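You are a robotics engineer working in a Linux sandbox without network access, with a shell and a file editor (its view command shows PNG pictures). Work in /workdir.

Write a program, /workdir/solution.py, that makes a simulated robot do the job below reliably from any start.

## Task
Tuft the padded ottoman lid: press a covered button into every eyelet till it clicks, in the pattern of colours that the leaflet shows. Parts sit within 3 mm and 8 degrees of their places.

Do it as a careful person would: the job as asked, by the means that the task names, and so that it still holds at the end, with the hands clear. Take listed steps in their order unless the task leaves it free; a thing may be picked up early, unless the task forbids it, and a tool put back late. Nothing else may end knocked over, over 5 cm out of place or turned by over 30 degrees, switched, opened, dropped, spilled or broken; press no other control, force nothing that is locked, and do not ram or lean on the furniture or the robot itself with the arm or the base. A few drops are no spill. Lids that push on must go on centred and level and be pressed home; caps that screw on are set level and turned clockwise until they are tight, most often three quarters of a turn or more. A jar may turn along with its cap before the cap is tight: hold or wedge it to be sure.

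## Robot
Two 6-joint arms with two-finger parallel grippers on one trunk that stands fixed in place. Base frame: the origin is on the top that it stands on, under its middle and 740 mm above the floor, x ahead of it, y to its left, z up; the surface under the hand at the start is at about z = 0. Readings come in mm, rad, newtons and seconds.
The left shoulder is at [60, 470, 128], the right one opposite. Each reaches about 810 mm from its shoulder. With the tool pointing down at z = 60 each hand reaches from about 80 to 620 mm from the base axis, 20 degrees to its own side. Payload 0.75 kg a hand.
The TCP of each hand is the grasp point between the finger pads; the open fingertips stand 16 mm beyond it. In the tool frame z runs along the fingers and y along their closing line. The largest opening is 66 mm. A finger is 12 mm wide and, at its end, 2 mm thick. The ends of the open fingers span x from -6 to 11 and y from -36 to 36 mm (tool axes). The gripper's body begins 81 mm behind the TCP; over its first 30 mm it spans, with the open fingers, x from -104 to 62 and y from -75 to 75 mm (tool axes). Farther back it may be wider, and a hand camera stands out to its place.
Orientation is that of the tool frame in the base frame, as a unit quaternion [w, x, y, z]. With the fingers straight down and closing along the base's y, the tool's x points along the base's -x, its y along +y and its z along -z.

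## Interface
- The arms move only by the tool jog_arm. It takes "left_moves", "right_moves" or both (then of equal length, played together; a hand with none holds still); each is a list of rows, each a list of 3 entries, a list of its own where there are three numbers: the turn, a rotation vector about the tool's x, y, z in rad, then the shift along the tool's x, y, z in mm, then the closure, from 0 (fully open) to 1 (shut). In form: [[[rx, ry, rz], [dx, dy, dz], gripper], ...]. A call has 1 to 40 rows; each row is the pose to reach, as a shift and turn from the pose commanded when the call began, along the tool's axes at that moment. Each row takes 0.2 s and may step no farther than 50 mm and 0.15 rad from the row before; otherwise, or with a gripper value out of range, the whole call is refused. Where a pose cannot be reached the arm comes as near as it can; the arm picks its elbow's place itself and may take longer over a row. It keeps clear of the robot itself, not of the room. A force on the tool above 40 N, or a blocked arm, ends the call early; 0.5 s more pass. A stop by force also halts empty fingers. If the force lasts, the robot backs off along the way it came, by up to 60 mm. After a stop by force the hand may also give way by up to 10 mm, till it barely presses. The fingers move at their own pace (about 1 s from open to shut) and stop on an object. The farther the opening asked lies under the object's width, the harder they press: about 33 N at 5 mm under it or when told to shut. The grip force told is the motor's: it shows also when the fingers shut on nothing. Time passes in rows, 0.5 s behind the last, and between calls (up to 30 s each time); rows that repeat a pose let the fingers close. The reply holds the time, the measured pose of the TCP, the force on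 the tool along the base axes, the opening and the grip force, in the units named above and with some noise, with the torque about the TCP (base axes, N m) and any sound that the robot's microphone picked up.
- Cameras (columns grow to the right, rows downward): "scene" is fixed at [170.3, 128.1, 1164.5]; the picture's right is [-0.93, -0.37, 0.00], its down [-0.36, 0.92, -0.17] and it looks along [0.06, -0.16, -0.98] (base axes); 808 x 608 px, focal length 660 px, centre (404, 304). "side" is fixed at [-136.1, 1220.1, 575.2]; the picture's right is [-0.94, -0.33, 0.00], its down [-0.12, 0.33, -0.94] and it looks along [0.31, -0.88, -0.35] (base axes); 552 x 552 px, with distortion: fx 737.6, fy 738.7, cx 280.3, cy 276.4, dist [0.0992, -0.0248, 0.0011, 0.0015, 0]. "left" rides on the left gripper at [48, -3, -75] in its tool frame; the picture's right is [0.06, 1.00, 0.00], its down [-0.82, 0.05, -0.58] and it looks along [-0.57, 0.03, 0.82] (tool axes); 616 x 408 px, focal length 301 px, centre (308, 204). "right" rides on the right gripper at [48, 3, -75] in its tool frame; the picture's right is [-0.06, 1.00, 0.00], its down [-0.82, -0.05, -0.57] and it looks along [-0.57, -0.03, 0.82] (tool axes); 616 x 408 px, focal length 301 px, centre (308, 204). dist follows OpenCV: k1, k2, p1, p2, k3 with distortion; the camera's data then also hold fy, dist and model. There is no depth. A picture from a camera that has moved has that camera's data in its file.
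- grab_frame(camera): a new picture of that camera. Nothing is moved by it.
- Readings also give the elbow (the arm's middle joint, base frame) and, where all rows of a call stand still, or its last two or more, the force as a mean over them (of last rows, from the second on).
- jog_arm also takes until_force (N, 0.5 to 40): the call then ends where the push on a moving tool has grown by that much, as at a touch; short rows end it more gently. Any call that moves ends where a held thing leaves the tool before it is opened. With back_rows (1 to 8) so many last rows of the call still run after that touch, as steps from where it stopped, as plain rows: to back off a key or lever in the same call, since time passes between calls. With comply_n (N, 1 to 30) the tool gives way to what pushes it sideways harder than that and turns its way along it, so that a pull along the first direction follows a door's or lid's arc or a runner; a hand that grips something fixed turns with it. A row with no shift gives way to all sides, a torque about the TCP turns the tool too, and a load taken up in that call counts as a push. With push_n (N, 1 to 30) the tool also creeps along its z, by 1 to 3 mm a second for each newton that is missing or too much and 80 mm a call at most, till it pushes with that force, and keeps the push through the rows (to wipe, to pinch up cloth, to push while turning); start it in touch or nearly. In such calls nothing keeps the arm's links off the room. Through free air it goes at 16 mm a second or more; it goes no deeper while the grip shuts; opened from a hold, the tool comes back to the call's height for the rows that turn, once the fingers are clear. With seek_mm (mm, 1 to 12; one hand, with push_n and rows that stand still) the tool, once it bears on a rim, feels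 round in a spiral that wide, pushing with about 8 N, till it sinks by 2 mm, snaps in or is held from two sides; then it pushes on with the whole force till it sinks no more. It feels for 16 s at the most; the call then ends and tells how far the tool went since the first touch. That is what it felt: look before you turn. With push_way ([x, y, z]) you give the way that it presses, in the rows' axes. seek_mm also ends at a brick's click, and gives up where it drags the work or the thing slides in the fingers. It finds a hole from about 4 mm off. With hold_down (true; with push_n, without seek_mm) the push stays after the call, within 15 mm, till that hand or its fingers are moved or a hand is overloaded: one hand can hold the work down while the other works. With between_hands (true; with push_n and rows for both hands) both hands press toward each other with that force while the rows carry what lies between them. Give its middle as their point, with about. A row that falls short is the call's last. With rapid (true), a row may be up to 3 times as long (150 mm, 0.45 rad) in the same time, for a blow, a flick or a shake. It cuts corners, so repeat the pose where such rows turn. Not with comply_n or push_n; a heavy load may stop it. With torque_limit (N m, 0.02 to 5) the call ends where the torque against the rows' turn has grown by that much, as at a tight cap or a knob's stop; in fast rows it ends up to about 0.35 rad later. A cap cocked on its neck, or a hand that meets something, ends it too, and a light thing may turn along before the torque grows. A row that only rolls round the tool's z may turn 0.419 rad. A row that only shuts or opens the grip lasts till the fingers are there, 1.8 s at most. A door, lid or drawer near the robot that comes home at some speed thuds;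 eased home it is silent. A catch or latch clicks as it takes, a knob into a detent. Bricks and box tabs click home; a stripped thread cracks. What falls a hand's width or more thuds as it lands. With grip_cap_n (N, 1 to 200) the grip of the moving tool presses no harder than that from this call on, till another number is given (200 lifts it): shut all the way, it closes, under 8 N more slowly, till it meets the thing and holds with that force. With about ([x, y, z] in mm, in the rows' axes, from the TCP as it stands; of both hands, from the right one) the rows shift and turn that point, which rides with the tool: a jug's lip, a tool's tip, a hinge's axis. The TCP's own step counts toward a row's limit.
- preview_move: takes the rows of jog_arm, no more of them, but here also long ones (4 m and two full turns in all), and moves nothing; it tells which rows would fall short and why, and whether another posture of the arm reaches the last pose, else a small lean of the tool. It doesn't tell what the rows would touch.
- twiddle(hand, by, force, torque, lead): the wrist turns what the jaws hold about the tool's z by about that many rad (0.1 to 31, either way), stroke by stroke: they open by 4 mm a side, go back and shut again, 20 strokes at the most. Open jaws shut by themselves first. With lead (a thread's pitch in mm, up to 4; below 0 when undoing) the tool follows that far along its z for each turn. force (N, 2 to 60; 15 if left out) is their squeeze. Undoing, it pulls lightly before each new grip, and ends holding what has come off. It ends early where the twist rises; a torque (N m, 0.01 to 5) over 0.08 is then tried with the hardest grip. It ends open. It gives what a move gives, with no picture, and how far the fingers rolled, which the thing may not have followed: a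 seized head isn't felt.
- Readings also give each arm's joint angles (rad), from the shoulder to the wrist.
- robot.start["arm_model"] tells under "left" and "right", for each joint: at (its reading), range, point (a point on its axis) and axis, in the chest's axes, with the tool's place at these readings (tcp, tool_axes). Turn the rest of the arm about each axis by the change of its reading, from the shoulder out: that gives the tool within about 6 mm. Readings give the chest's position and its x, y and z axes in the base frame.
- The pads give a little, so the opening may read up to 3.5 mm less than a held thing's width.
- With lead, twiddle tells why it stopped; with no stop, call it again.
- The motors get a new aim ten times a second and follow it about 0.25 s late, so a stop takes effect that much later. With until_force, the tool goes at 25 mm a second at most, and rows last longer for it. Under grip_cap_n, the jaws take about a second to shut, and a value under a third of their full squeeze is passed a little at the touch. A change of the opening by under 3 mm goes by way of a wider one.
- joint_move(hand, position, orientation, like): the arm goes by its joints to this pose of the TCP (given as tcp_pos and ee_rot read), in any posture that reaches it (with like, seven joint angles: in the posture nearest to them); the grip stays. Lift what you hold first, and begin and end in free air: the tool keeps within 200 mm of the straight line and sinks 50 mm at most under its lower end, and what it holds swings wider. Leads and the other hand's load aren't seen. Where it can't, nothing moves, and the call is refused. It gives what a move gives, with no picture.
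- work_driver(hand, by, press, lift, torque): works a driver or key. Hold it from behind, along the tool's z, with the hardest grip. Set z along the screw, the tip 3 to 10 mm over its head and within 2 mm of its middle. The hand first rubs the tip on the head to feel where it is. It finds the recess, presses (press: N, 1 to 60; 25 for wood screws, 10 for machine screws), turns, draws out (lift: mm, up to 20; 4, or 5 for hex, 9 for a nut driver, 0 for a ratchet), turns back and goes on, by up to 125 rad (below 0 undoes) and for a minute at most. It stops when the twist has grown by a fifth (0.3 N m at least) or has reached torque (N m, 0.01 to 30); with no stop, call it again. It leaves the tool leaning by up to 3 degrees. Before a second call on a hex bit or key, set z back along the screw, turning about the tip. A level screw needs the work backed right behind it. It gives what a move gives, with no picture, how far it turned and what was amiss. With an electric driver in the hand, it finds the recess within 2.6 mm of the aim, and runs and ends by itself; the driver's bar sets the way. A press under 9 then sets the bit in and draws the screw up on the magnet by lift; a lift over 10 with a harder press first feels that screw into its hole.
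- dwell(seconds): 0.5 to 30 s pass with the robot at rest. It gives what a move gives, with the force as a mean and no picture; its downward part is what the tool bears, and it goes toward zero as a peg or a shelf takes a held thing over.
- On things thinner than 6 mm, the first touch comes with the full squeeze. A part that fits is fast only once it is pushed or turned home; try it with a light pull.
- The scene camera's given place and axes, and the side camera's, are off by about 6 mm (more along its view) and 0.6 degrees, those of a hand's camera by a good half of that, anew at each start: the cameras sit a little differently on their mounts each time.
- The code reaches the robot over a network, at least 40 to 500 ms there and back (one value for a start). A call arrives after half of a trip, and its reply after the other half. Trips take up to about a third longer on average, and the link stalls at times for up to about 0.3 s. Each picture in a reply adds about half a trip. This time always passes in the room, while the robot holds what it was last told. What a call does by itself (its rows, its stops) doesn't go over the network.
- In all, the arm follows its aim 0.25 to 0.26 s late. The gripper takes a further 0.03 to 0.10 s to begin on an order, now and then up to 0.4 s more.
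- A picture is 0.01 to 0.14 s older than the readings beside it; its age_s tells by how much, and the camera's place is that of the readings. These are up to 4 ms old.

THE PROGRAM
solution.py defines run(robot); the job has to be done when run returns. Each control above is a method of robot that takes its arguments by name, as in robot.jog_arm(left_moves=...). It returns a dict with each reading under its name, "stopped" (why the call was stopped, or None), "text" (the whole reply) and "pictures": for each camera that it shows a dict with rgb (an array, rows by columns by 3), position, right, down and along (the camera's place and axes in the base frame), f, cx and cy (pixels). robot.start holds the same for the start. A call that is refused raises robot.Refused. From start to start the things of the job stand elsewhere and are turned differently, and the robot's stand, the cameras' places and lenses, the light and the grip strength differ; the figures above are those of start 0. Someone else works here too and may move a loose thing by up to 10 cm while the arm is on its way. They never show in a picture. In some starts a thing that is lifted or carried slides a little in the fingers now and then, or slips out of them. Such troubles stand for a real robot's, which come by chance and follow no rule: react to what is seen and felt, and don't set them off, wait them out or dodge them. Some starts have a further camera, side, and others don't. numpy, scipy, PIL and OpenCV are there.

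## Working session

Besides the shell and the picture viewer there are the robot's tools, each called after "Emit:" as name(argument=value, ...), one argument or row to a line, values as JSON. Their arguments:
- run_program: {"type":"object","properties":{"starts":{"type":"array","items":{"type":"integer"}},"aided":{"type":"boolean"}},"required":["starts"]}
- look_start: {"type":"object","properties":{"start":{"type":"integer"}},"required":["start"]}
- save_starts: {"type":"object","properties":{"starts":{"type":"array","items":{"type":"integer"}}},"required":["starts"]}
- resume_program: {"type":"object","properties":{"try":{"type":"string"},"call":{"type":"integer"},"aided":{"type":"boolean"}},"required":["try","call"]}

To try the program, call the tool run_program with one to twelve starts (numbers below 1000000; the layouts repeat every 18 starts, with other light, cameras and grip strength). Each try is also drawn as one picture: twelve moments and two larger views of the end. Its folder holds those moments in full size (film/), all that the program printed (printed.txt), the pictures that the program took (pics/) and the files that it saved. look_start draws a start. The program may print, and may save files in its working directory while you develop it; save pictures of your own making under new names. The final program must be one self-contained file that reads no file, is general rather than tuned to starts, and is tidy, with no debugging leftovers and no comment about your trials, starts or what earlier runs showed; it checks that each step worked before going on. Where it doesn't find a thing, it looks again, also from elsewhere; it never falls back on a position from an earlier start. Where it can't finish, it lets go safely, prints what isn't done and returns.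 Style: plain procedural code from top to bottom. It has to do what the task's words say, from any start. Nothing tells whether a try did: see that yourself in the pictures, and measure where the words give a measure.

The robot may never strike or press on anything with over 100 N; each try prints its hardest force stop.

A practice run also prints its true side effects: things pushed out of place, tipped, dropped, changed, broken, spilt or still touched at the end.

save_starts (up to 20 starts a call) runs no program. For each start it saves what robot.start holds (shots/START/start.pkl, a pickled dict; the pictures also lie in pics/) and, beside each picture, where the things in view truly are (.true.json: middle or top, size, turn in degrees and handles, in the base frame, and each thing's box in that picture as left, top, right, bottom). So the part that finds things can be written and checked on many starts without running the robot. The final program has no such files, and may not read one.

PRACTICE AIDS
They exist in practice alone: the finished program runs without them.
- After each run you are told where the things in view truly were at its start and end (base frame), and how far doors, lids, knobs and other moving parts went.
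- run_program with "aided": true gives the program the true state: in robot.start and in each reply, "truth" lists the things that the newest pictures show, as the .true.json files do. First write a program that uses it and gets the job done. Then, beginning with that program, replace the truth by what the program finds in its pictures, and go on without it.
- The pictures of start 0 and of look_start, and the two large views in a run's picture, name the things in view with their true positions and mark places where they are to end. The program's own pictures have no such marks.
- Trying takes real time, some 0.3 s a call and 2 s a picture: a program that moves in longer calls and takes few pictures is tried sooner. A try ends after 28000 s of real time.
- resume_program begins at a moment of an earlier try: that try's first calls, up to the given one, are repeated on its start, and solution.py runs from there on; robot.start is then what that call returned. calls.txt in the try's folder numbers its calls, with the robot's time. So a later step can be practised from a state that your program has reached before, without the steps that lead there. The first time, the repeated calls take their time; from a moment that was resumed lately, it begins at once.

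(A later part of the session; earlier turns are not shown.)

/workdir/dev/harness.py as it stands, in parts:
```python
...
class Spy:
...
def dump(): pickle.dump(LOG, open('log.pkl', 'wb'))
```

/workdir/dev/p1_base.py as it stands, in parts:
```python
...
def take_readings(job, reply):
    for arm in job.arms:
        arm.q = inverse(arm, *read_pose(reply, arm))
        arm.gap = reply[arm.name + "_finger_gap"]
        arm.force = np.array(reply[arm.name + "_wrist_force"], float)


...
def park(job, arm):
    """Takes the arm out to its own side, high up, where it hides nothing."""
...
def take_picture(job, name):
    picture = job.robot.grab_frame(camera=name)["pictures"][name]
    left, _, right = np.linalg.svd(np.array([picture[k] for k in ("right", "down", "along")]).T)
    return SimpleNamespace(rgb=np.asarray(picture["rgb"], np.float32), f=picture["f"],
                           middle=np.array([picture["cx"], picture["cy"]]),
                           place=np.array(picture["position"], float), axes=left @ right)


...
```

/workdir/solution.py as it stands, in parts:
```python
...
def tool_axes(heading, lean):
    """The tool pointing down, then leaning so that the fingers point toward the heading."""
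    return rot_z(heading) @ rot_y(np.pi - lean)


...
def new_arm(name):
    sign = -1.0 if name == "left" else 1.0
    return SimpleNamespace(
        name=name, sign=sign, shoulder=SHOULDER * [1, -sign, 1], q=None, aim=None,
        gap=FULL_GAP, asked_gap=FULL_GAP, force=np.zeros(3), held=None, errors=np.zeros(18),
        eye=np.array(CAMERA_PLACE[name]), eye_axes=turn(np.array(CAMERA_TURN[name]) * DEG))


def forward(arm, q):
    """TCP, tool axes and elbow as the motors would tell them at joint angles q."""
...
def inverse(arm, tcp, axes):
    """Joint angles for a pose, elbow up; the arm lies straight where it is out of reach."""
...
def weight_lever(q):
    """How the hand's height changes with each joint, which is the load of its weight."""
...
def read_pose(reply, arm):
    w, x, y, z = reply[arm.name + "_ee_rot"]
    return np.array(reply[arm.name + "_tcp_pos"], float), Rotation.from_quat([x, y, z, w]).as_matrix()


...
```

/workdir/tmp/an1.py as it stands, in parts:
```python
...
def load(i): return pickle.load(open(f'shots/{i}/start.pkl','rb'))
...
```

```bash
cd /workdir; python3 - <<'E'
import pickle,numpy as np,json,glob,time
exec(open('/workdir/solution.py').read())
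s=pickle.load(open('/workdir/shots/1/start.pkl','rb'))
T=json.load(open('/workdir/shots/1/pics/000_scene.true.json'))
print(T.keys()); print(str(T)[:1500])
L=pickle.load(open('runs/006_start0/log.pkl','rb'))
for n,d in L[:8]:
    print(n,[t for t in d.get('truth',[]) if t['name']!='covered button'])
a=new_arm('left'); p,R=read_pose(s,a); q=inverse(a,p,R); print(q,s['left_joint angles'],forward(a,q)[0]-p, forward(a,q)[2], s['left_elbow'])
print(tool_axes(0.,0.),tool_axes(0.,0.3)[:,2], weight_lever(q))
for k in range(18):
  for f in glob.glob(f'/workdir/shots/{k}/pics/*.true.json'):
    for t in json.load(open(f))['things']:
        if t['name']=='leaflet': print(k,t)
E
```

```text
dict_keys(['time_s', 'things'])
{'time_s': 0.0, 'things': [{'name': 'padded ottoman lid', 'centre': [332.0, -62.0, 25.0], 'size': [424.0, 234.0, 50.0], 'yaw': -90.0, 'tilt': 0, 'foot_top_z': [0.0, 50.0], 'box': [268, 262, 505, 455]}, {'name': 'covered button', 'centre': [134.0, 299.0, 15.0], 'size': [26.0, 26.0, 30.0], 'yaw': 30.0, 'tilt': 0, 'foot_top_z': [0.0, 30.0], 'box': [582, 338, 595, 351]}, {'name': 'covered button', 'centre': [47.0, -149.0, 15.0], 'size': [26.0, 26.0, 30.0], 'yaw': -9.0, 'tilt': 0, 'foot_top_z': [0.0, 30.0], 'box': [401, 208, 414, 221]}, {'name': 'covered button', 'centre': [378.0, 189.0, 15.0], 'size': [26.0, 26.0, 30.0], 'yaw': -92.0, 'tilt': 0, 'foot_top_z': [0.0, 30.0], 'box': [483, 427, 496, 438]}, {'name': 'covered button', 'centre': [210.0, 347.0, 15.0], 'size': [26.0, 26.0, 30.0], 'yaw': 71.0, 'tilt': 0, 'foot_top_z': [0.0, 30.0], 'box': [589, 387, 602, 396]}, {'name': 'covered button', 'centre': [134.0, -299.0, 15.0], 'size': [26.0, 26.0, 30.0], 'yaw': -104.0, 'tilt': 0, 'foot_top_z': [0.0, 30.0], 'box': [318, 215, 330, 228]}, {'name': 'covered button', 'centre':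 [519.0, 280.0, 15.0], 'size': [26.0, 26.0, 30.0], 'yaw': 10.0, 'tilt': 0, 'foot_top_z': [0.0, 30.0], 'box': [495, 509, 508, 523]}, {'name': 'covered button', 'centre': [358.0, 380.0, 15.0], 'size': [26.0, 26.0, 30.0], 'yaw': -19.0, 'tilt': 0, 'foot_top_z': [0.0, 30.0], 'box': [574, 457, 587, 470]}, {'name': 'covered button', 'centre': [154.0, -383.0, 15.0], 'size': [26.0, 26.0, 30.0], 'yaw': 76.0, 'tilt': 0, 'foot
start [{'name': 'padded ottoman lid', 'centre': [345.0, 0.0, 25.0], 'size': [424.0, 234.0, 50.0], 'yaw': -90.0, 'tilt': 0, 'foot_top_z': [0.0, 50.0]}, {'name': 'button block', 'centre': [345.0, -305.0, 11.0], 'size': [100.0, 215.0, 22.0], 'yaw': -90.0, 'tilt': 0, 'foot_top_z': [0.0, 22.0]}, {'name': 'button block', 'centre': [345.0, 305.0, 11.0], 'size': [100.0, 215.0, 22.0], 'yaw': -90.0, 'tilt': 0, 'foot_top_z': [0.0, 22.0]}]
joint_move: [{'name': 'padded ottoman lid', 'centre': [345.0, 0.0, 25.0], 'size': [424.0, 234.0, 50.0], 'yaw': -90.0, 'tilt': 0, 'foot_top_z': [0.0, 50.0]}, {'name': 'painted drawer', 'centre': [290.0, 700.0, 85.0], 'size': [320.0, 112.0, 169.0], 'yaw': -90.0, 'tilt': 0, 'foot_top_z': [0.0, 169.0]}, {'name': 'button block', 'centre': [345.0, -305.0, 11.0], 'size': [100.0, 215.0, 22.0], 'yaw': -90.0, 'tilt': 0, 'foot_top_z': [0.0, 22.0]}]
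joint_move: [{'name': 'padded ottoman lid', 'centre': [345.0, 0.0, 25.0], 'size': [424.0, 234.0, 50.0], 'yaw': -90.0, 'tilt': 0, 'foot_top_z': [0.0, 50.0]}, {'name': 'painted drawer', 'centre': [290.0, 700.0, 85.0], 'size': [320.0, 112.0, 169.0], 'yaw': -90.0, 'tilt': 0, 'foot_top_z': [0.0, 169.0]}, {'name': 'corner block', 'centre': [160.0, -700.0, 18.0], 'size': [40.0, 40.0, 36.0], 'yaw': -180.0, 'tilt': 0, 'foot_top_z': [0.0, 36.0]}]
grab_frame:park [{'name': 'padded ottoman lid', 'centre': [345.0, 0.0, 25.0], 'size': [424.0, 234.0, 50.0], 'yaw': -90.0, 'tilt': 0, 'foot_top_z': [0.0, 50.0]}, {'name': 'painted drawer', 'centre': [290.0, 700.0, 85.0], 'size': [320.0, 112.0, 169.0], 'yaw': -90.0, 'tilt': 0, 'foot_top_z': [0.0, 169.0]}, {'name': 'corner block', 'centre': [160.0, -700.0, 18.0], 'size': [40.0, 40.0, 36.0], 'yaw': -180.0, 'tilt': 0, 'foot_top_z': [0.0, 36.0]}]
grab_frame:parkside [{'name': 'padded ottoman lid', 'centre': [345.0, 0.0, 25.0], 'size': [424.0, 234.0, 50.0], 'yaw': -90.0, 'tilt': 0, 'foot_top_z': [0.0, 50.0]}, {'name': 'painted drawer', 'centre': [290.0, 700.0, 85.0], 'size': [320.0, 112.0, 169.0], 'yaw': -90.0, 'tilt': 0, 'foot_top_z': [0.0, 169.0]}, {'name': 'corner block', 'centre': [160.0, -700.0, 18.0], 'size': [40.0, 40.0, 36.0], 'yaw': -180.0, 'tilt': 0, 'foot_top_z': [0.0, 36.0]}]
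joint_move: [{'name': 'padded ottoman lid', 'centre': [345.0, 0.0, 25.0], 'size': [424.0, 234.0, 50.0], 'yaw': -90.0, 'tilt': 0, 'foot_top_z': [0.0, 50.0]}, {'name': 'button block', 'centre': [345.0, 305.0, 11.0], 'size': [100.0, 215.0, 22.0], 'yaw': -90.0, 'tilt': 0, 'foot_top_z': [0.0, 22.0]}, {'name': 'corner block', 'centre': [160.0, -700.0, 18.0], 'size': [40.0, 40.0, 36.0], 'yaw': -180.0, 'tilt': 0, 'foot_top_z': [0.0, 36.0]}]
dwell: [{'name': 'padded ottoman lid', 'centre': [345.0, 0.0, 25.0], 'size': [424.0, 234.0, 50.0], 'yaw': -90.0, 'tilt': 0, 'foot_top_z': [0.0, 50.0]}, {'name': 'button block', 'centre': [345.0, 305.0, 11.0], 'size': [100.0, 215.0, 22.0], 'yaw': -90.0, 'tilt': 0, 'foot_top_z': [0.0, 22.0]}, {'name': 'corner block', 'centre': [160.0, -700.0, 18.0], 'size': [40.0, 40.0, 36.0], 'yaw': -180.0, 'tilt': 0, 'foot_top_z': [0.0, 36.0]}]
grab_frame:lcal0 [{'name': 'padded ottoman lid', 'centre': [345.0, 0.0, 25.0], 'size': [424.0, 234.0, 50.0], 'yaw': -90.0, 'tilt': 0, 'foot_top_z': [0.0, 50.0]}, {'name': 'button block', 'centre': [345.0, 305.0, 11.0], 'size': [100.0, 215.0, 22.0], 'yaw': -90.0, 'tilt': 0, 'foot_top_z': [0.0, 22.0]}, {'name': 'corner block', 'centre': [160.0, -700.0, 18.0], 'size': [40.0, 40.0, 36.0], 'yaw': -180.0, 'tilt': 0, 'foot_top_z': [0.0, 36.0]}]
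[0.95 0.51 0.85 0.   1.8  0.94] [0.948, 0.51, 0.0, 0.852, 0.003, 1.798, 0.942] [-0. -0. -0.] [175.64 309.   360.98] [175.6, 308.5, 359.7]
[[-1.  0.  0.]
 [ 0.  1.  0.]
 [-0.  0. -1.]] [ 0.3   0.   -0.96] [ 0.   -1.23 -0.73  0.    0.    0.  ]
1 {'name': 'leaflet', 'centre': [581.0, 20.0, 133.0], 'size': [420.0, 193.0, 265.0], 'yaw': -88.0, 'tilt': 0, 'foot_top_z': [0.0, 265.0], 'box': [35, 137, 267, 357]}
1 {'name': 'leaflet', 'centre': [581.0, 20.0, 133.0], 'size': [420.0, 193.0, 265.0], 'yaw': -88.0, 'tilt': 0, 'foot_top_z': [0.0, 265.0], 'box': [234, 402, 485, 593]}
1 {'name': 'leaflet', 'centre': [581.0, 20.0, 133.0], 'size': [420.0, 193.0, 265.0], 'yaw': -88.0, 'tilt': 0, 'foot_top_z': [0.0, 265.0], 'box': [503, 171, 616, 323]}
1 {'name': 'leaflet', 'centre': [581.0, 20.0, 133.0], 'size': [420.0, 193.0, 265.0], 'yaw': -88.0, 'tilt': 0, 'foot_top_z': [0.0, 265.0], 'box': [10, 195, 479, 408]}
4 {'name': 'leaflet', 'centre': [605.0, -45.0, 133.0], 'size': [420.0, 193.0, 265.0], 'yaw': -90.0, 'tilt': 0, 'foot_top_z': [0.0, 265.0], 'box': [298, 160, 490, 320]}
4 {'name': 'leaflet', 'centre': [605.0, -45.0, 133.0], 'size': [420.0, 193.0, 265.0], 'yaw': -90.0, 'tilt': 0, 'foot_top_z': [0.0, 265.0], 'box': [400, 0, 706, 196]}
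4 {'name': 'leaflet', 'centre': [605.0, -45.0, 133.0], 'size': [420.0, 193.0, 265.0], 'yaw': -90.0, 'tilt': 0, 'foot_top_z': [0.0, 265.0], 'box': [124, 200, 535, 408]}
4 {'name': 'leaflet', 'centre': [605.0, -45.0, 133.0], 'size': [420.0, 193.0, 265.0], 'yaw': -90.0, 'tilt': 0, 'foot_top_z': [0.0, 265.0], 'box': [0, 174, 229, 408]}
7 {'name': 'leaflet', 'centre': [611.0, 5.0, 133.0], 'size': [420.0, 193.0, 265.0], 'yaw': -96.0, 'tilt': 0, 'foot_top_z': [0.0, 265.0], 'box': [19, 185, 192, 352]}
7 {'name': 'leaflet', 'centre': [611.0, 5.0, 133.0], 'size': [420.0, 193.0, 265.0], 'yaw': -96.0, 'tilt': 0, 'foot_top_z': [0.0, 265.0], 'box': [167, 0, 423, 192]}
7 {'name': 'leaflet', 'centre': [611.0, 5.0, 133.0], 'size': [420.0, 193.0, 265.0], 'yaw': -96.0, 'tilt': 0, 'foot_top_z': [0.0, 265.0], 'box': [150, 209, 601, 408]}
7 {'name': 'leaflet', 'centre': [611.0, 5.0, 133.0], 'size': [420.0, 193.0, 265.0], 'yaw': -96.0, 'tilt': 0, 'foot_top_z': [0.0, 265.0], 'box': [0, 162, 287, 408]}
12 {'name': 'leaflet', 'centre': [600.0, -102.0, 133.0], 'size': [420.0, 193.0, 265.0], 'yaw': -85.0, 'tilt': 0, 'foot_top_z': [0.0, 265.0], 'box': [290, 170, 510, 349]}
12 {'name': 'leaflet', 'centre': [600.0, -102.0, 133.0], 'size': [420.0, 193.0, 265.0], 'yaw': -85.0, 'tilt': 0, 'foot_top_z': [0.0, 265.0], 'box': [313, 0, 599, 231]}
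12 {'name': 'leaflet', 'centre': [600.0, -102.0, 133.0], 'size': [420.0, 193.0, 265.0], 'yaw': -85.0, 'tilt': 0, 'foot_top_z': [0.0, 265.0], 'box': [148, 192, 508, 408]}
12 {'name': 'leaflet', 'centre': [600.0, -102.0, 133.0], 'size': [420.0, 193.0, 265.0], 'yaw': -85.0, 'tilt': 0, 'foot_top_z': [0.0, 265.0], 'box': [0, 199, 263, 408]}
16 {'name': 'leaflet', 'centre': [589.0, -21.0, 133.0], 'size': [420.0, 193.0, 265.0], 'yaw': -87.0, 'tilt': 0, 'foot_top_z': [0.0, 265.0], 'box': [204, 172, 331, 323]}
16 {'name': 'leaflet', 'centre': [589.0, -21.0, 133.0], 'size': [420.0, 193.0, 265.0], 'yaw': -87.0, 'tilt': 0, 'foot_top_z': [0.0, 265.0], 'box': [420, 138, 651, 377]}
16 {'name': 'leaflet', 'centre': [589.0, -21.0, 133.0], 'size': [420.0, 193.0, 265.0], 'yaw': -87.0, 'tilt': 0, 'foot_top_z': [0.0, 265.0], 'box': [183, 197, 616, 408]}
16 {'name': 'leaflet', 'centre': [589.0, -21.0, 133.0], 'size': [420.0, 193.0, 265.0], 'yaw': -87.0, 'tilt': 0, 'foot_top_z': [0.0, 265.0], 'box': [0, 200, 300, 408]}
17 {'name': 'leaflet', 'centre': [616.0, -20.0, 133.0], 'size': [420.0, 193.0, 265.0], 'yaw': -89.0, 'tilt': 0, 'foot_top_z': [0.0, 265.0], 'box': [428, 165, 565, 427]}
17 {'name': 'leaflet', 'centre': [616.0, -20.0, 133.0], 'size': [420.0, 193.0, 265.0], 'yaw': -89.0, 'tilt': 0, 'foot_top_z': [0.0, 265.0], 'box': [286, 0, 541, 179]}
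17 {'name': 'leaflet', 'centre': [616.0, -20.0, 133.0], 'size': [420.0, 193.0, 265.0], 'yaw': -89.0, 'tilt': 0, 'foot_top_z': [0.0, 265.0], 'box': [179, 203, 608, 408]}
17 {'name': 'leaflet', 'centre': [616.0, -20.0, 133.0], 'size': [420.0, 193.0, 265.0], 'yaw': -89.0, 'tilt': 0, 'foot_top_z': [0.0, 265.0], 'box': [0, 214, 291, 408]}
```

```bash
cd /workdir; cat > dev/c0.py <<'E'


def run(robot):
    robot = Spy(robot)
    job = SimpleNamespace(robot=robot, arms=[new_arm('left'), new_arm('right')], aim_lost=set(), clutter=[], seated=np.zeros(13, bool), leaflet=np.array([485., -30, 0]), lid=np.array([340., 0, 0]), blocks=[], loose=[])
    take_readings(job, robot.start)
    for arm in job.arms: arm.aim = read_pose(robot.start, arm)
    job.aim_lost = {'left', 'right'}
    for arm in job.arms: print('park', park(job, arm), robot.t)
    take_picture(job, 'scene')
    dump()
E
cat dev/p1_base.py dev/p3_calib.py dev/harness.py dev/c0.py > solution.py
```

```text
(no output)
```

Emit:
run_program(
  starts=[0,1,2,3,4,5,6,7,8],
  aided=true,
)

```text
start 0: the program ran to its end; ended at 13 s after 5 calls; force stops 0; side effects: none; picture: runs/007_start0/film.png
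truly, at the start (base frame, mm): padded ottoman lid middle [345.0, 0.0, 25.0], turned -90.0 degrees; covered button middle [458.0, 324.0, 20.0], turned 129.0 degrees; covered button middle [110.0, -63.0, 15.0], turned 82.0 degrees; covered button middle [173.0, 191.0, 15.0], turned -50.0 degrees; covered button middle [265.0, 231.0, 13.0], turned -12.0 degrees; covered button middle [495.0, -251.0, 16.0], turned -127.0 degrees; covered button middle [537.0, 257.0, 15.0], turned -40.0 degrees; covered button middle [247.0, 390.0, 15.0], turned -150.0 degrees; covered button middle [130.0, -248.0, 15.0], turned 120.0 degrees; covered button middle [185.0, -436.0, 15.0], turned 69.0 degrees; covered button middle [441.0, 435.0, 15.0], turned -166.0 degrees; covered button middle [499.0, -406.0, 15.0], turned -172.0 degrees; covered button middle [183.0, -245.0, 15.0], turned -64.0 degrees; covered button middle [180.0, 330.0, 15.0], turned -116.0 degrees; button block middle [345.0, -305.0, 11.0], turned -90.0 degrees; button block middle [345.0, 305.0, 11.0], turned -90.0 degrees
truly, at the end (base frame, mm): padded ottoman lid middle [345.0, 0.0, 25.0], turned -90.0 degrees; covered button middle [458.0, 324.0, 20.0], turned 129.0 degrees; covered button middle [110.0, -63.0, 15.0], turned 82.0 degrees; covered button middle [173.0, 191.0, 15.0], turned -50.0 degrees; covered button middle [265.0, 231.0, 13.0], turned -12.0 degrees; covered button middle [495.0, -251.0, 16.0], turned -127.0 degrees; covered button middle [537.0, 257.0, 15.0], turned -40.0 degrees; covered button middle [247.0, 390.0, 15.0], turned -150.0 degrees; covered button middle [130.0, -248.0, 15.0], turned 120.0 degrees; covered button middle [185.0, -436.0, 15.0], turned 69.0 degrees;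 covered button middle [441.0, 435.0, 15.0], turned -166.0 degrees; covered button middle [499.0, -406.0, 15.0], turned -172.0 degrees; covered button middle [183.0, -245.0, 15.0], turned -64.0 degrees; covered button middle [180.0, 330.0, 15.0], turned -116.0 degrees; painted drawer middle [290.0, 700.0, 85.0], turned -90.0 degrees; corner block middle [160.0, -700.0, 18.0], turned -180.0 degrees
park True 6.2
park True 11.8

start 1: the program ran to its end; ended at 11 s after 5 calls; force stops 0; side effects: none; picture: runs/007_start1/film.png
truly, at the start (base frame, mm): padded ottoman lid middle [332.0, -62.0, 25.0], turned -90.0 degrees; covered button middle [134.0, 299.0, 15.0], turned 30.0 degrees; covered button middle [47.0, -149.0, 15.0], turned -9.0 degrees; covered button middle [378.0, 189.0, 15.0], turned -92.0 degrees; covered button middle [210.0, 347.0, 15.0], turned 71.0 degrees; covered button middle [134.0, -299.0, 15.0], turned -104.0 degrees; covered button middle [519.0, 280.0, 15.0], turned 10.0 degrees; covered button middle [358.0, 380.0, 15.0], turned -19.0 degrees; covered button middle [154.0, -383.0, 15.0], turned 76.0 degrees; covered button middle [200.0, -463.0, 15.0], turned -73.0 degrees; covered button middle [280.0, 379.0, 15.0], turned 157.0 degrees; covered button middle [214.0, -344.0, 15.0], turned -103.0 degrees; covered button middle [355.0, -466.0, 15.0], turned -18.0 degrees; covered button middle [165.0, 223.0, 15.0], turned -3.0 degrees; button block middle [345.0, -355.0, 11.0], turned -90.0 degrees; leaflet middle [581.0, 20.0, 133.0], turned -88.0 degrees
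truly, at the end (base frame, mm): padded ottoman lid middle [332.0, -62.0, 25.0], turned -90.0 degrees; covered button middle [134.0, 299.0, 15.0], turned 30.0 degrees; covered button middle [47.0, -149.0, 15.0], turned -9.0 degrees; covered button middle [378.0, 189.0, 15.0], turned -92.0 degrees; covered button middle [210.0, 347.0, 15.0], turned 71.0 degrees; covered button middle [134.0, -299.0, 15.0], turned -104.0 degrees; covered button middle [519.0, 280.0, 15.0], turned 10.0 degrees; covered button middle [358.0, 380.0, 15.0], turned -19.0 degrees; covered button middle [154.0, -383.0, 15.0], turned 76.0 degrees; covered button middle [200.0, -463.0, 15.0], turned -73.0 degrees; covered button middle [280.0, 379.0, 15.0], turned 157.0 degrees; covered button middle [214.0, -344.0, 15.0], turned -103.0 degrees; covered button middle [355.0, -466.0, 15.0], turned -18.0 degrees; covered button middle [165.0, 223.0, 15.0], turned -3.0 degrees; painted drawer middle [293.0, 648.0, 85.0], turned -88.0 degrees; corner block middle [160.0, -750.0, 18.0], turned 180.0 degrees
park True 6.4
park True 10.1

start 2: the program ran to its end; ended at 12 s after 5 calls; force stops 0; side effects: none; picture: runs/007_start2/film.png
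truly, at the start (base frame, mm): padded ottoman lid middle [345.0, 0.0, 25.0], turned -90.0 degrees; covered button middle [132.0, 246.0, 15.0], turned -7.0 degrees; covered button middle [170.0, -397.0, 15.0], turned 102.0 degrees; covered button middle [438.0, 425.0, 15.0], turned -25.0 degrees; covered button middle [498.0, 182.0, 10.0], turned -56.0 degrees; covered button middle [503.0, -368.0, 15.0], turned -30.0 degrees; covered button middle [97.0, 312.0, 15.0], turned -165.0 degrees; covered button middle [147.0, 112.0, 15.0], turned -10.0 degrees; covered button middle [489.0, -37.0, 15.0], turned -169.0 degrees; covered button middle [183.0, -168.0, 15.0], turned -26.0 degrees; covered button middle [149.0, 196.0, 15.0], turned 19.0 degrees; covered button middle [397.0, -415.0, 15.0], turned -137.0 degrees; covered button middle [140.0, -243.0, 15.0], turned -39.0 degrees; covered button middle [194.0, 340.0, 15.0], turned 39.0 degrees; button block middle [387.0, 304.0, 11.0], turned -87.0 degrees; button block middle [345.0, -305.0, 11.0], turned -90.0 degrees
truly, at the end (base frame, mm): padded ottoman lid middle [345.0, 0.0, 25.0], turned -90.0 degrees; covered button middle [132.0, 246.0, 15.0], turned -7.0 degrees; covered button middle [170.0, -397.0, 15.0], turned 102.0 degrees; covered button middle [438.0, 425.0, 15.0], turned -25.0 degrees; covered button middle [498.0, 182.0, 10.0], turned -56.0 degrees; covered button middle [503.0, -368.0, 15.0], turned -30.0 degrees; covered button middle [97.0, 312.0, 15.0], turned -165.0 degrees; covered button middle [147.0, 112.0, 15.0], turned -10.0 degrees; covered button middle [489.0, -37.0, 15.0], turned -169.0 degrees; covered button middle [183.0, -168.0, 15.0], turned -26.0 degrees; covered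 button middle [149.0, 196.0, 15.0], turned 19.0 degrees; covered button middle [397.0, -415.0, 15.0], turned -137.0 degrees; covered button middle [140.0, -243.0, 15.0], turned -39.0 degrees; covered button middle [194.0, 340.0, 15.0], turned 39.0 degrees; painted drawer middle [290.0, 700.0, 85.0], turned -90.0 degrees; corner block middle [160.0, -700.0, 18.0], turned -180.0 degrees
park True 5.3
park True 11.3

start 3: the program ran to its end; ended at 11 s after 5 calls; force stops 0; side effects: none; picture: runs/007_start3/film.png
truly, at the start (base frame, mm): padded ottoman lid middle [386.0, 23.0, 25.0], turned -90.0 degrees; covered button middle [171.0, 6.0, 15.0], turned 92.0 degrees; covered button middle [225.0, -173.0, 15.0], turned 86.0 degrees; covered button middle [239.0, 13.0, 15.0], turned 0.0 degrees; covered button middle [609.0, 276.0, 15.0], turned -38.0 degrees; covered button middle [110.0, -334.0, 15.0], turned 15.0 degrees; covered button middle [529.0, 319.0, 15.0], turned 16.0 degrees; covered button middle [214.0, 190.0, 15.0], turned -52.0 degrees; covered button middle [261.0, -234.0, 21.0], turned -140.0 degrees; covered button middle [124.0, -279.0, 10.0], turned 66.0 degrees; covered button middle [524.0, 278.0, 10.0], turned -143.0 degrees; covered button middle [308.0, -411.0, 15.0], turned 95.0 degrees; covered button middle [467.0, -330.0, 15.0], turned -96.0 degrees; covered button middle [136.0, 293.0, 15.0], turned 131.0 degrees; button block middle [320.0, -283.0, 11.0], turned -86.0 degrees; button block middle [335.0, 309.0, 11.0], turned -88.0 degrees
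truly, at the end (base frame, mm): padded ottoman lid middle [386.0, 23.0, 25.0], turned -90.0 degrees; covered button middle [171.0, 6.0, 15.0], turned 92.0 degrees; covered button middle [225.0, -173.0, 15.0], turned 86.0 degrees; covered button middle [239.0, 13.0, 15.0], turned 0.0 degrees; covered button middle [609.0, 276.0, 15.0], turned -38.0 degrees; covered button middle [110.0, -334.0, 15.0], turned 15.0 degrees; covered button middle [529.0, 319.0, 15.0], turned 16.0 degrees; covered button middle [214.0, 190.0, 15.0], turned -52.0 degrees; covered button middle [261.0, -234.0, 21.0], turned -140.0 degrees; covered button middle [124.0, -279.0, 10.0], turned 66.0 degrees; covered button middle [524.0, 278.0, 10.0], turned -143.0 degrees; covered button middle [308.0, -411.0, 15.0], turned 95.0 degrees; covered button middle [467.0, -330.0, 15.0], turned -96.0 degrees; covered button middle [136.0, 293.0, 15.0], turned 131.0 degrees; painted drawer middle [290.0, 700.0, 85.0], turned -90.0 degrees; corner block middle [160.0, -700.0, 18.0], turned 180.0 degrees
park True 6.0
park True 11.1

start 4: the program ran to its end; ended at 12 s after 5 calls; force stops 0; side effects: none; picture: runs/007_start4/film.png
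truly, at the start (base frame, mm): padded ottoman lid middle [359.0, -6.0, 25.0], turned -92.0 degrees; covered button middle [209.0, 417.0, 15.0], turned 140.0 degrees; covered button middle [123.0, -142.0, 15.0], turned 4.0 degrees; covered button middle [359.0, 395.0, 15.0], turned 123.0 degrees; covered button middle [465.0, 400.0, 15.0], turned -123.0 degrees; covered button middle [347.0, -431.0, 15.0], turned 124.0 degrees; covered button middle [272.0, 402.0, 15.0], turned 27.0 degrees; covered button middle [117.0, 270.0, 15.0], turned -145.0 degrees; covered button middle [191.0, -170.0, 15.0], turned 135.0 degrees; covered button middle [136.0, -218.0, 15.0], turned -126.0 degrees; covered button middle [125.0, 85.0, 15.0], turned 22.0 degrees; covered button middle [292.0, -445.0, 15.0], turned -49.0 degrees; covered button middle [185.0, 27.0, 15.0], turned -170.0 degrees; covered button middle [530.0, 259.0, 15.0], turned 98.0 degrees; leaflet middle [605.0, -45.0, 133.0], turned -90.0 degrees; button block middle [345.0, 305.0, 11.0], turned -90.0 degrees
truly, at the end (base frame, mm): padded ottoman lid middle [359.0, -6.0, 25.0], turned -92.0 degrees; covered button middle [209.0, 417.0, 15.0], turned 140.0 degrees; covered button middle [123.0, -142.0, 15.0], turned 4.0 degrees; covered button middle [359.0, 395.0, 15.0], turned 123.0 degrees; covered button middle [465.0, 400.0, 15.0], turned -123.0 degrees; covered button middle [347.0, -431.0, 15.0], turned 124.0 degrees; covered button middle [272.0, 402.0, 15.0], turned 27.0 degrees; covered button middle [117.0, 270.0, 15.0], turned -145.0 degrees; covered button middle [191.0, -170.0, 15.0], turned 135.0 degrees; covered button middle [136.0, -218.0, 15.0], turned -126.0 degrees; covered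 button middle [125.0, 85.0, 15.0], turned 22.0 degrees; covered button middle [292.0, -445.0, 15.0], turned -49.0 degrees; covered button middle [185.0, 27.0, 15.0], turned -170.0 degrees; covered button middle [530.0, 259.0, 15.0], turned 98.0 degrees; painted drawer middle [290.0, 700.0, 85.0], turned -90.0 degrees; corner block middle [160.0, -700.0, 18.0], turned -180.0 degrees
park True 4.5
park True 11.1

start 5: the program ran to its end; ended at 13 s after 5 calls; force stops 0; side effects: none; picture: runs/007_start5/film.png
truly, at the start (base frame, mm): padded ottoman lid middle [345.0, 0.0, 25.0], turned -90.0 degrees; covered button middle [191.0, 368.0, 15.0], turned -106.0 degrees; covered button middle [393.0, -416.0, 15.0], turned 11.0 degrees; covered button middle [373.0, 398.0, 15.0], turned 159.0 degrees; covered button middle [561.0, 277.0, 15.0], turned -39.0 degrees; covered button middle [283.0, -405.0, 15.0], turned 145.0 degrees; covered button middle [399.0, 242.0, 15.0], turned -85.0 degrees; covered button middle [510.0, 301.0, 15.0], turned 21.0 degrees; covered button middle [100.0, -173.0, 15.0], turned 82.0 degrees; covered button middle [182.0, -277.0, 15.0], turned 30.0 degrees; covered button middle [166.0, 250.0, 15.0], turned -174.0 degrees; covered button middle [202.0, -407.0, 15.0], turned 122.0 degrees; covered button middle [111.0, -80.0, 15.0], turned 67.0 degrees; covered button middle [303.0, 420.0, 15.0], turned 28.0 degrees; button block middle [345.0, 305.0, 11.0], turned -90.0 degrees; button block middle [345.0, -305.0, 11.0], turned -90.0 degrees
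truly, at the end (base frame, mm): padded ottoman lid middle [345.0, 0.0, 25.0], turned -90.0 degrees; covered button middle [191.0, 368.0, 15.0], turned -106.0 degrees; covered button middle [393.0, -416.0, 15.0], turned 11.0 degrees; covered button middle [373.0, 398.0, 15.0], turned 159.0 degrees; covered button middle [561.0, 277.0, 15.0], turned -39.0 degrees; covered button middle [283.0, -405.0, 15.0], turned 145.0 degrees; covered button middle [399.0, 242.0, 15.0], turned -85.0 degrees; covered button middle [510.0, 301.0, 15.0], turned 21.0 degrees; covered button middle [100.0, -173.0, 15.0], turned 82.0 degrees; covered button middle [182.0, -277.0, 15.0], turned 30.0 degrees; covered button middle [166.0, 250.0, 15.0], turned -174.0 degrees; covered button middle [202.0, -407.0, 15.0], turned 122.0 degrees; covered button middle [111.0, -80.0, 15.0], turned 67.0 degrees; covered button middle [303.0, 420.0, 15.0], turned 28.0 degrees; painted drawer middle [290.0, 700.0, 85.0], turned -90.0 degrees; corner block middle [160.0, -700.0, 18.0], turned -180.0 degrees
park True 5.6
park True 11.9

start 6: the program ran to its end; ended at 12 s after 5 calls; force stops 0; side effects: none; picture: runs/007_start6/film.png
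truly, at the start (base frame, mm): padded ottoman lid middle [372.0, -4.0, 25.0], turned -87.0 degrees; covered button middle [157.0, 316.0, 15.0], turned -8.0 degrees; covered button middle [136.0, -199.0, 15.0], turned -102.0 degrees; covered button middle [192.0, 206.0, 15.0], turned 18.0 degrees; covered button middle [355.0, 374.0, 13.0], turned -180.0 degrees; covered button middle [183.0, 2.0, 15.0], turned -151.0 degrees; covered button middle [484.0, 259.0, 15.0], turned 94.0 degrees; covered button middle [568.0, 294.0, 15.0], turned -164.0 degrees; covered button middle [483.0, -345.0, 15.0], turned 100.0 degrees; covered button middle [161.0, -309.0, 15.0], turned -12.0 degrees; covered button middle [192.0, 103.0, 15.0], turned -84.0 degrees; covered button middle [496.0, -262.0, 15.0], turned -100.0 degrees; covered button middle [295.0, -475.0, 15.0], turned -127.0 degrees; covered button middle [193.0, 390.0, 15.0], turned 52.0 degrees; button block middle [328.0, 297.0, 11.0], turned -88.0 degrees; button block middle [345.0, -305.0, 11.0], turned -90.0 degrees
truly, at the end (base frame, mm): padded ottoman lid middle [372.0, -4.0, 25.0], turned -87.0 degrees; covered button middle [157.0, 316.0, 15.0], turned -8.0 degrees; covered button middle [136.0, -199.0, 15.0], turned -102.0 degrees; covered button middle [192.0, 206.0, 15.0], turned 18.0 degrees; covered button middle [355.0, 374.0, 13.0], turned -180.0 degrees; covered button middle [183.0, 2.0, 15.0], turned -151.0 degrees; covered button middle [484.0, 259.0, 15.0], turned 94.0 degrees; covered button middle [568.0, 294.0, 15.0], turned -164.0 degrees; covered button middle [483.0, -345.0, 15.0], turned 100.0 degrees; covered button middle [161.0, -309.0, 15.0], turned -12.0 degrees; covered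 button middle [192.0, 103.0, 15.0], turned -84.0 degrees; covered button middle [496.0, -262.0, 15.0], turned -100.0 degrees; covered button middle [295.0, -475.0, 15.0], turned -127.0 degrees; covered button middle [193.0, 390.0, 15.0], turned 52.0 degrees; painted drawer middle [290.0, 700.0, 85.0], turned -90.0 degrees; corner block middle [160.0, -700.0, 18.0], turned -180.0 degrees
park True 6.2
park True 11.0

start 7: the program ran to its end; ended at 12 s after 5 calls; force stops 0; side effects: none; picture: runs/007_start7/film.png
truly, at the start (base frame, mm): padded ottoman lid middle [347.0, -2.0, 25.0], turned -90.0 degrees; covered button middle [447.0, 239.0, 15.0], turned -93.0 degrees; covered button middle [298.0, -252.0, 21.0], turned 11.0 degrees; covered button middle [432.0, 430.0, 15.0], turned -158.0 degrees; covered button middle [598.0, 283.0, 15.0], turned 54.0 degrees; covered button middle [211.0, -413.0, 15.0], turned -85.0 degrees; covered button middle [152.0, 358.0, 15.0], turned 35.0 degrees; covered button middle [126.0, 236.0, 15.0], turned -62.0 degrees; covered button middle [534.0, -290.0, 13.0], turned -98.0 degrees; covered button middle [186.0, -343.0, 15.0], turned -104.0 degrees; covered button middle [474.0, 379.0, 15.0], turned 101.0 degrees; covered button middle [479.0, -389.0, 15.0], turned -20.0 degrees; covered button middle [149.0, -59.0, 15.0], turned 143.0 degrees; covered button middle [208.0, 353.0, 15.0], turned 146.0 degrees; button block middle [345.0, 305.0, 11.0], turned -90.0 degrees; leaflet middle [611.0, 5.0, 133.0], turned -96.0 degrees
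truly, at the end (base frame, mm): padded ottoman lid middle [347.0, -2.0, 25.0], turned -90.0 degrees; covered button middle [447.0, 239.0, 15.0], turned -93.0 degrees; covered button middle [298.0, -252.0, 21.0], turned 11.0 degrees; covered button middle [432.0, 430.0, 15.0], turned -158.0 degrees; covered button middle [598.0, 283.0, 15.0], turned 54.0 degrees; covered button middle [211.0, -413.0, 15.0], turned -85.0 degrees; covered button middle [152.0, 358.0, 15.0], turned 35.0 degrees; covered button middle [126.0, 236.0, 15.0], turned -62.0 degrees; covered button middle [534.0, -290.0, 13.0], turned -98.0 degrees; covered button middle [186.0, -343.0, 15.0], turned -104.0 degrees; covered button middle [474.0, 379.0, 15.0], turned 101.0 degrees; covered button middle [479.0, -389.0, 15.0], turned -20.0 degrees; covered button middle [149.0, -59.0, 15.0], turned 143.0 degrees; covered button middle [208.0, 353.0, 15.0], turned 146.0 degrees; painted drawer middle [290.0, 700.0, 85.0], turned -90.0 degrees; corner block middle [160.0, -700.0, 18.0], turned 180.0 degrees
park True 5.2
park True 11.9

start 8: the program ran to its end; ended at 12 s after 5 calls; force stops 0; side effects: none; picture: runs/007_start8/film.png
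truly, at the start (base frame, mm): padded ottoman lid middle [349.0, 12.0, 25.0], turned -91.0 degrees; covered button middle [299.0, 427.0, 15.0], turned 171.0 degrees; covered button middle [200.0, -397.0, 15.0], turned 128.0 degrees; covered button middle [243.0, 413.0, 15.0], turned -172.0 degrees; covered button middle [116.0, 259.0, 15.0], turned -175.0 degrees; covered button middle [364.0, -403.0, 15.0], turned 132.0 degrees; covered button middle [496.0, 378.0, 15.0], turned -80.0 degrees; covered button middle [512.0, 296.0, 15.0], turned 93.0 degrees; covered button middle [146.0, -299.0, 15.0], turned -70.0 degrees; covered button middle [485.0, -236.0, 15.0], turned -81.0 degrees; covered button middle [419.0, 421.0, 15.0], turned 143.0 degrees; covered button middle [271.0, -426.0, 13.0], turned 2.0 degrees; covered button middle [530.0, -356.0, 15.0], turned -86.0 degrees; covered button middle [144.0, 198.0, 15.0], turned -10.0 degrees; button block middle [345.0, 305.0, 11.0], turned -90.0 degrees; button block middle [345.0, -305.0, 11.0], turned -90.0 degrees
truly, at the end (base frame, mm): padded ottoman lid middle [349.0, 12.0, 25.0], turned -91.0 degrees; covered button middle [299.0, 427.0, 15.0], turned 171.0 degrees; covered button middle [200.0, -397.0, 15.0], turned 128.0 degrees; covered button middle [243.0, 413.0, 15.0], turned -172.0 degrees; covered button middle [116.0, 259.0, 15.0], turned -175.0 degrees; covered button middle [364.0, -403.0, 15.0], turned 132.0 degrees; covered button middle [496.0, 378.0, 15.0], turned -80.0 degrees; covered button middle [512.0, 296.0, 15.0], turned 93.0 degrees; covered button middle [146.0, -299.0, 15.0], turned -70.0 degrees; covered button middle [485.0, -236.0, 15.0], turned -81.0 degrees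; covered button middle [419.0, 421.0, 15.0], turned 143.0 degrees; covered button middle [271.0, -426.0, 13.0], turned 2.0 degrees; covered button middle [530.0, -356.0, 15.0], turned -86.0 degrees; covered button middle [144.0, 198.0, 15.0], turned -10.0 degrees; painted drawer middle [290.0, 700.0, 85.0], turned -90.0 degrees; corner block middle [160.0, -700.0, 18.0], turned -180.0 degrees
park True 5.5
park True 11.8
```

```bash
ls /workdir/runs
```

```text
002_start0
003_start0
004_start1
005_start0
006_start0
007_start0
007_start1
007_start2
007_start3
007_start4
007_start5
007_start6
007_start7
007_start8
```

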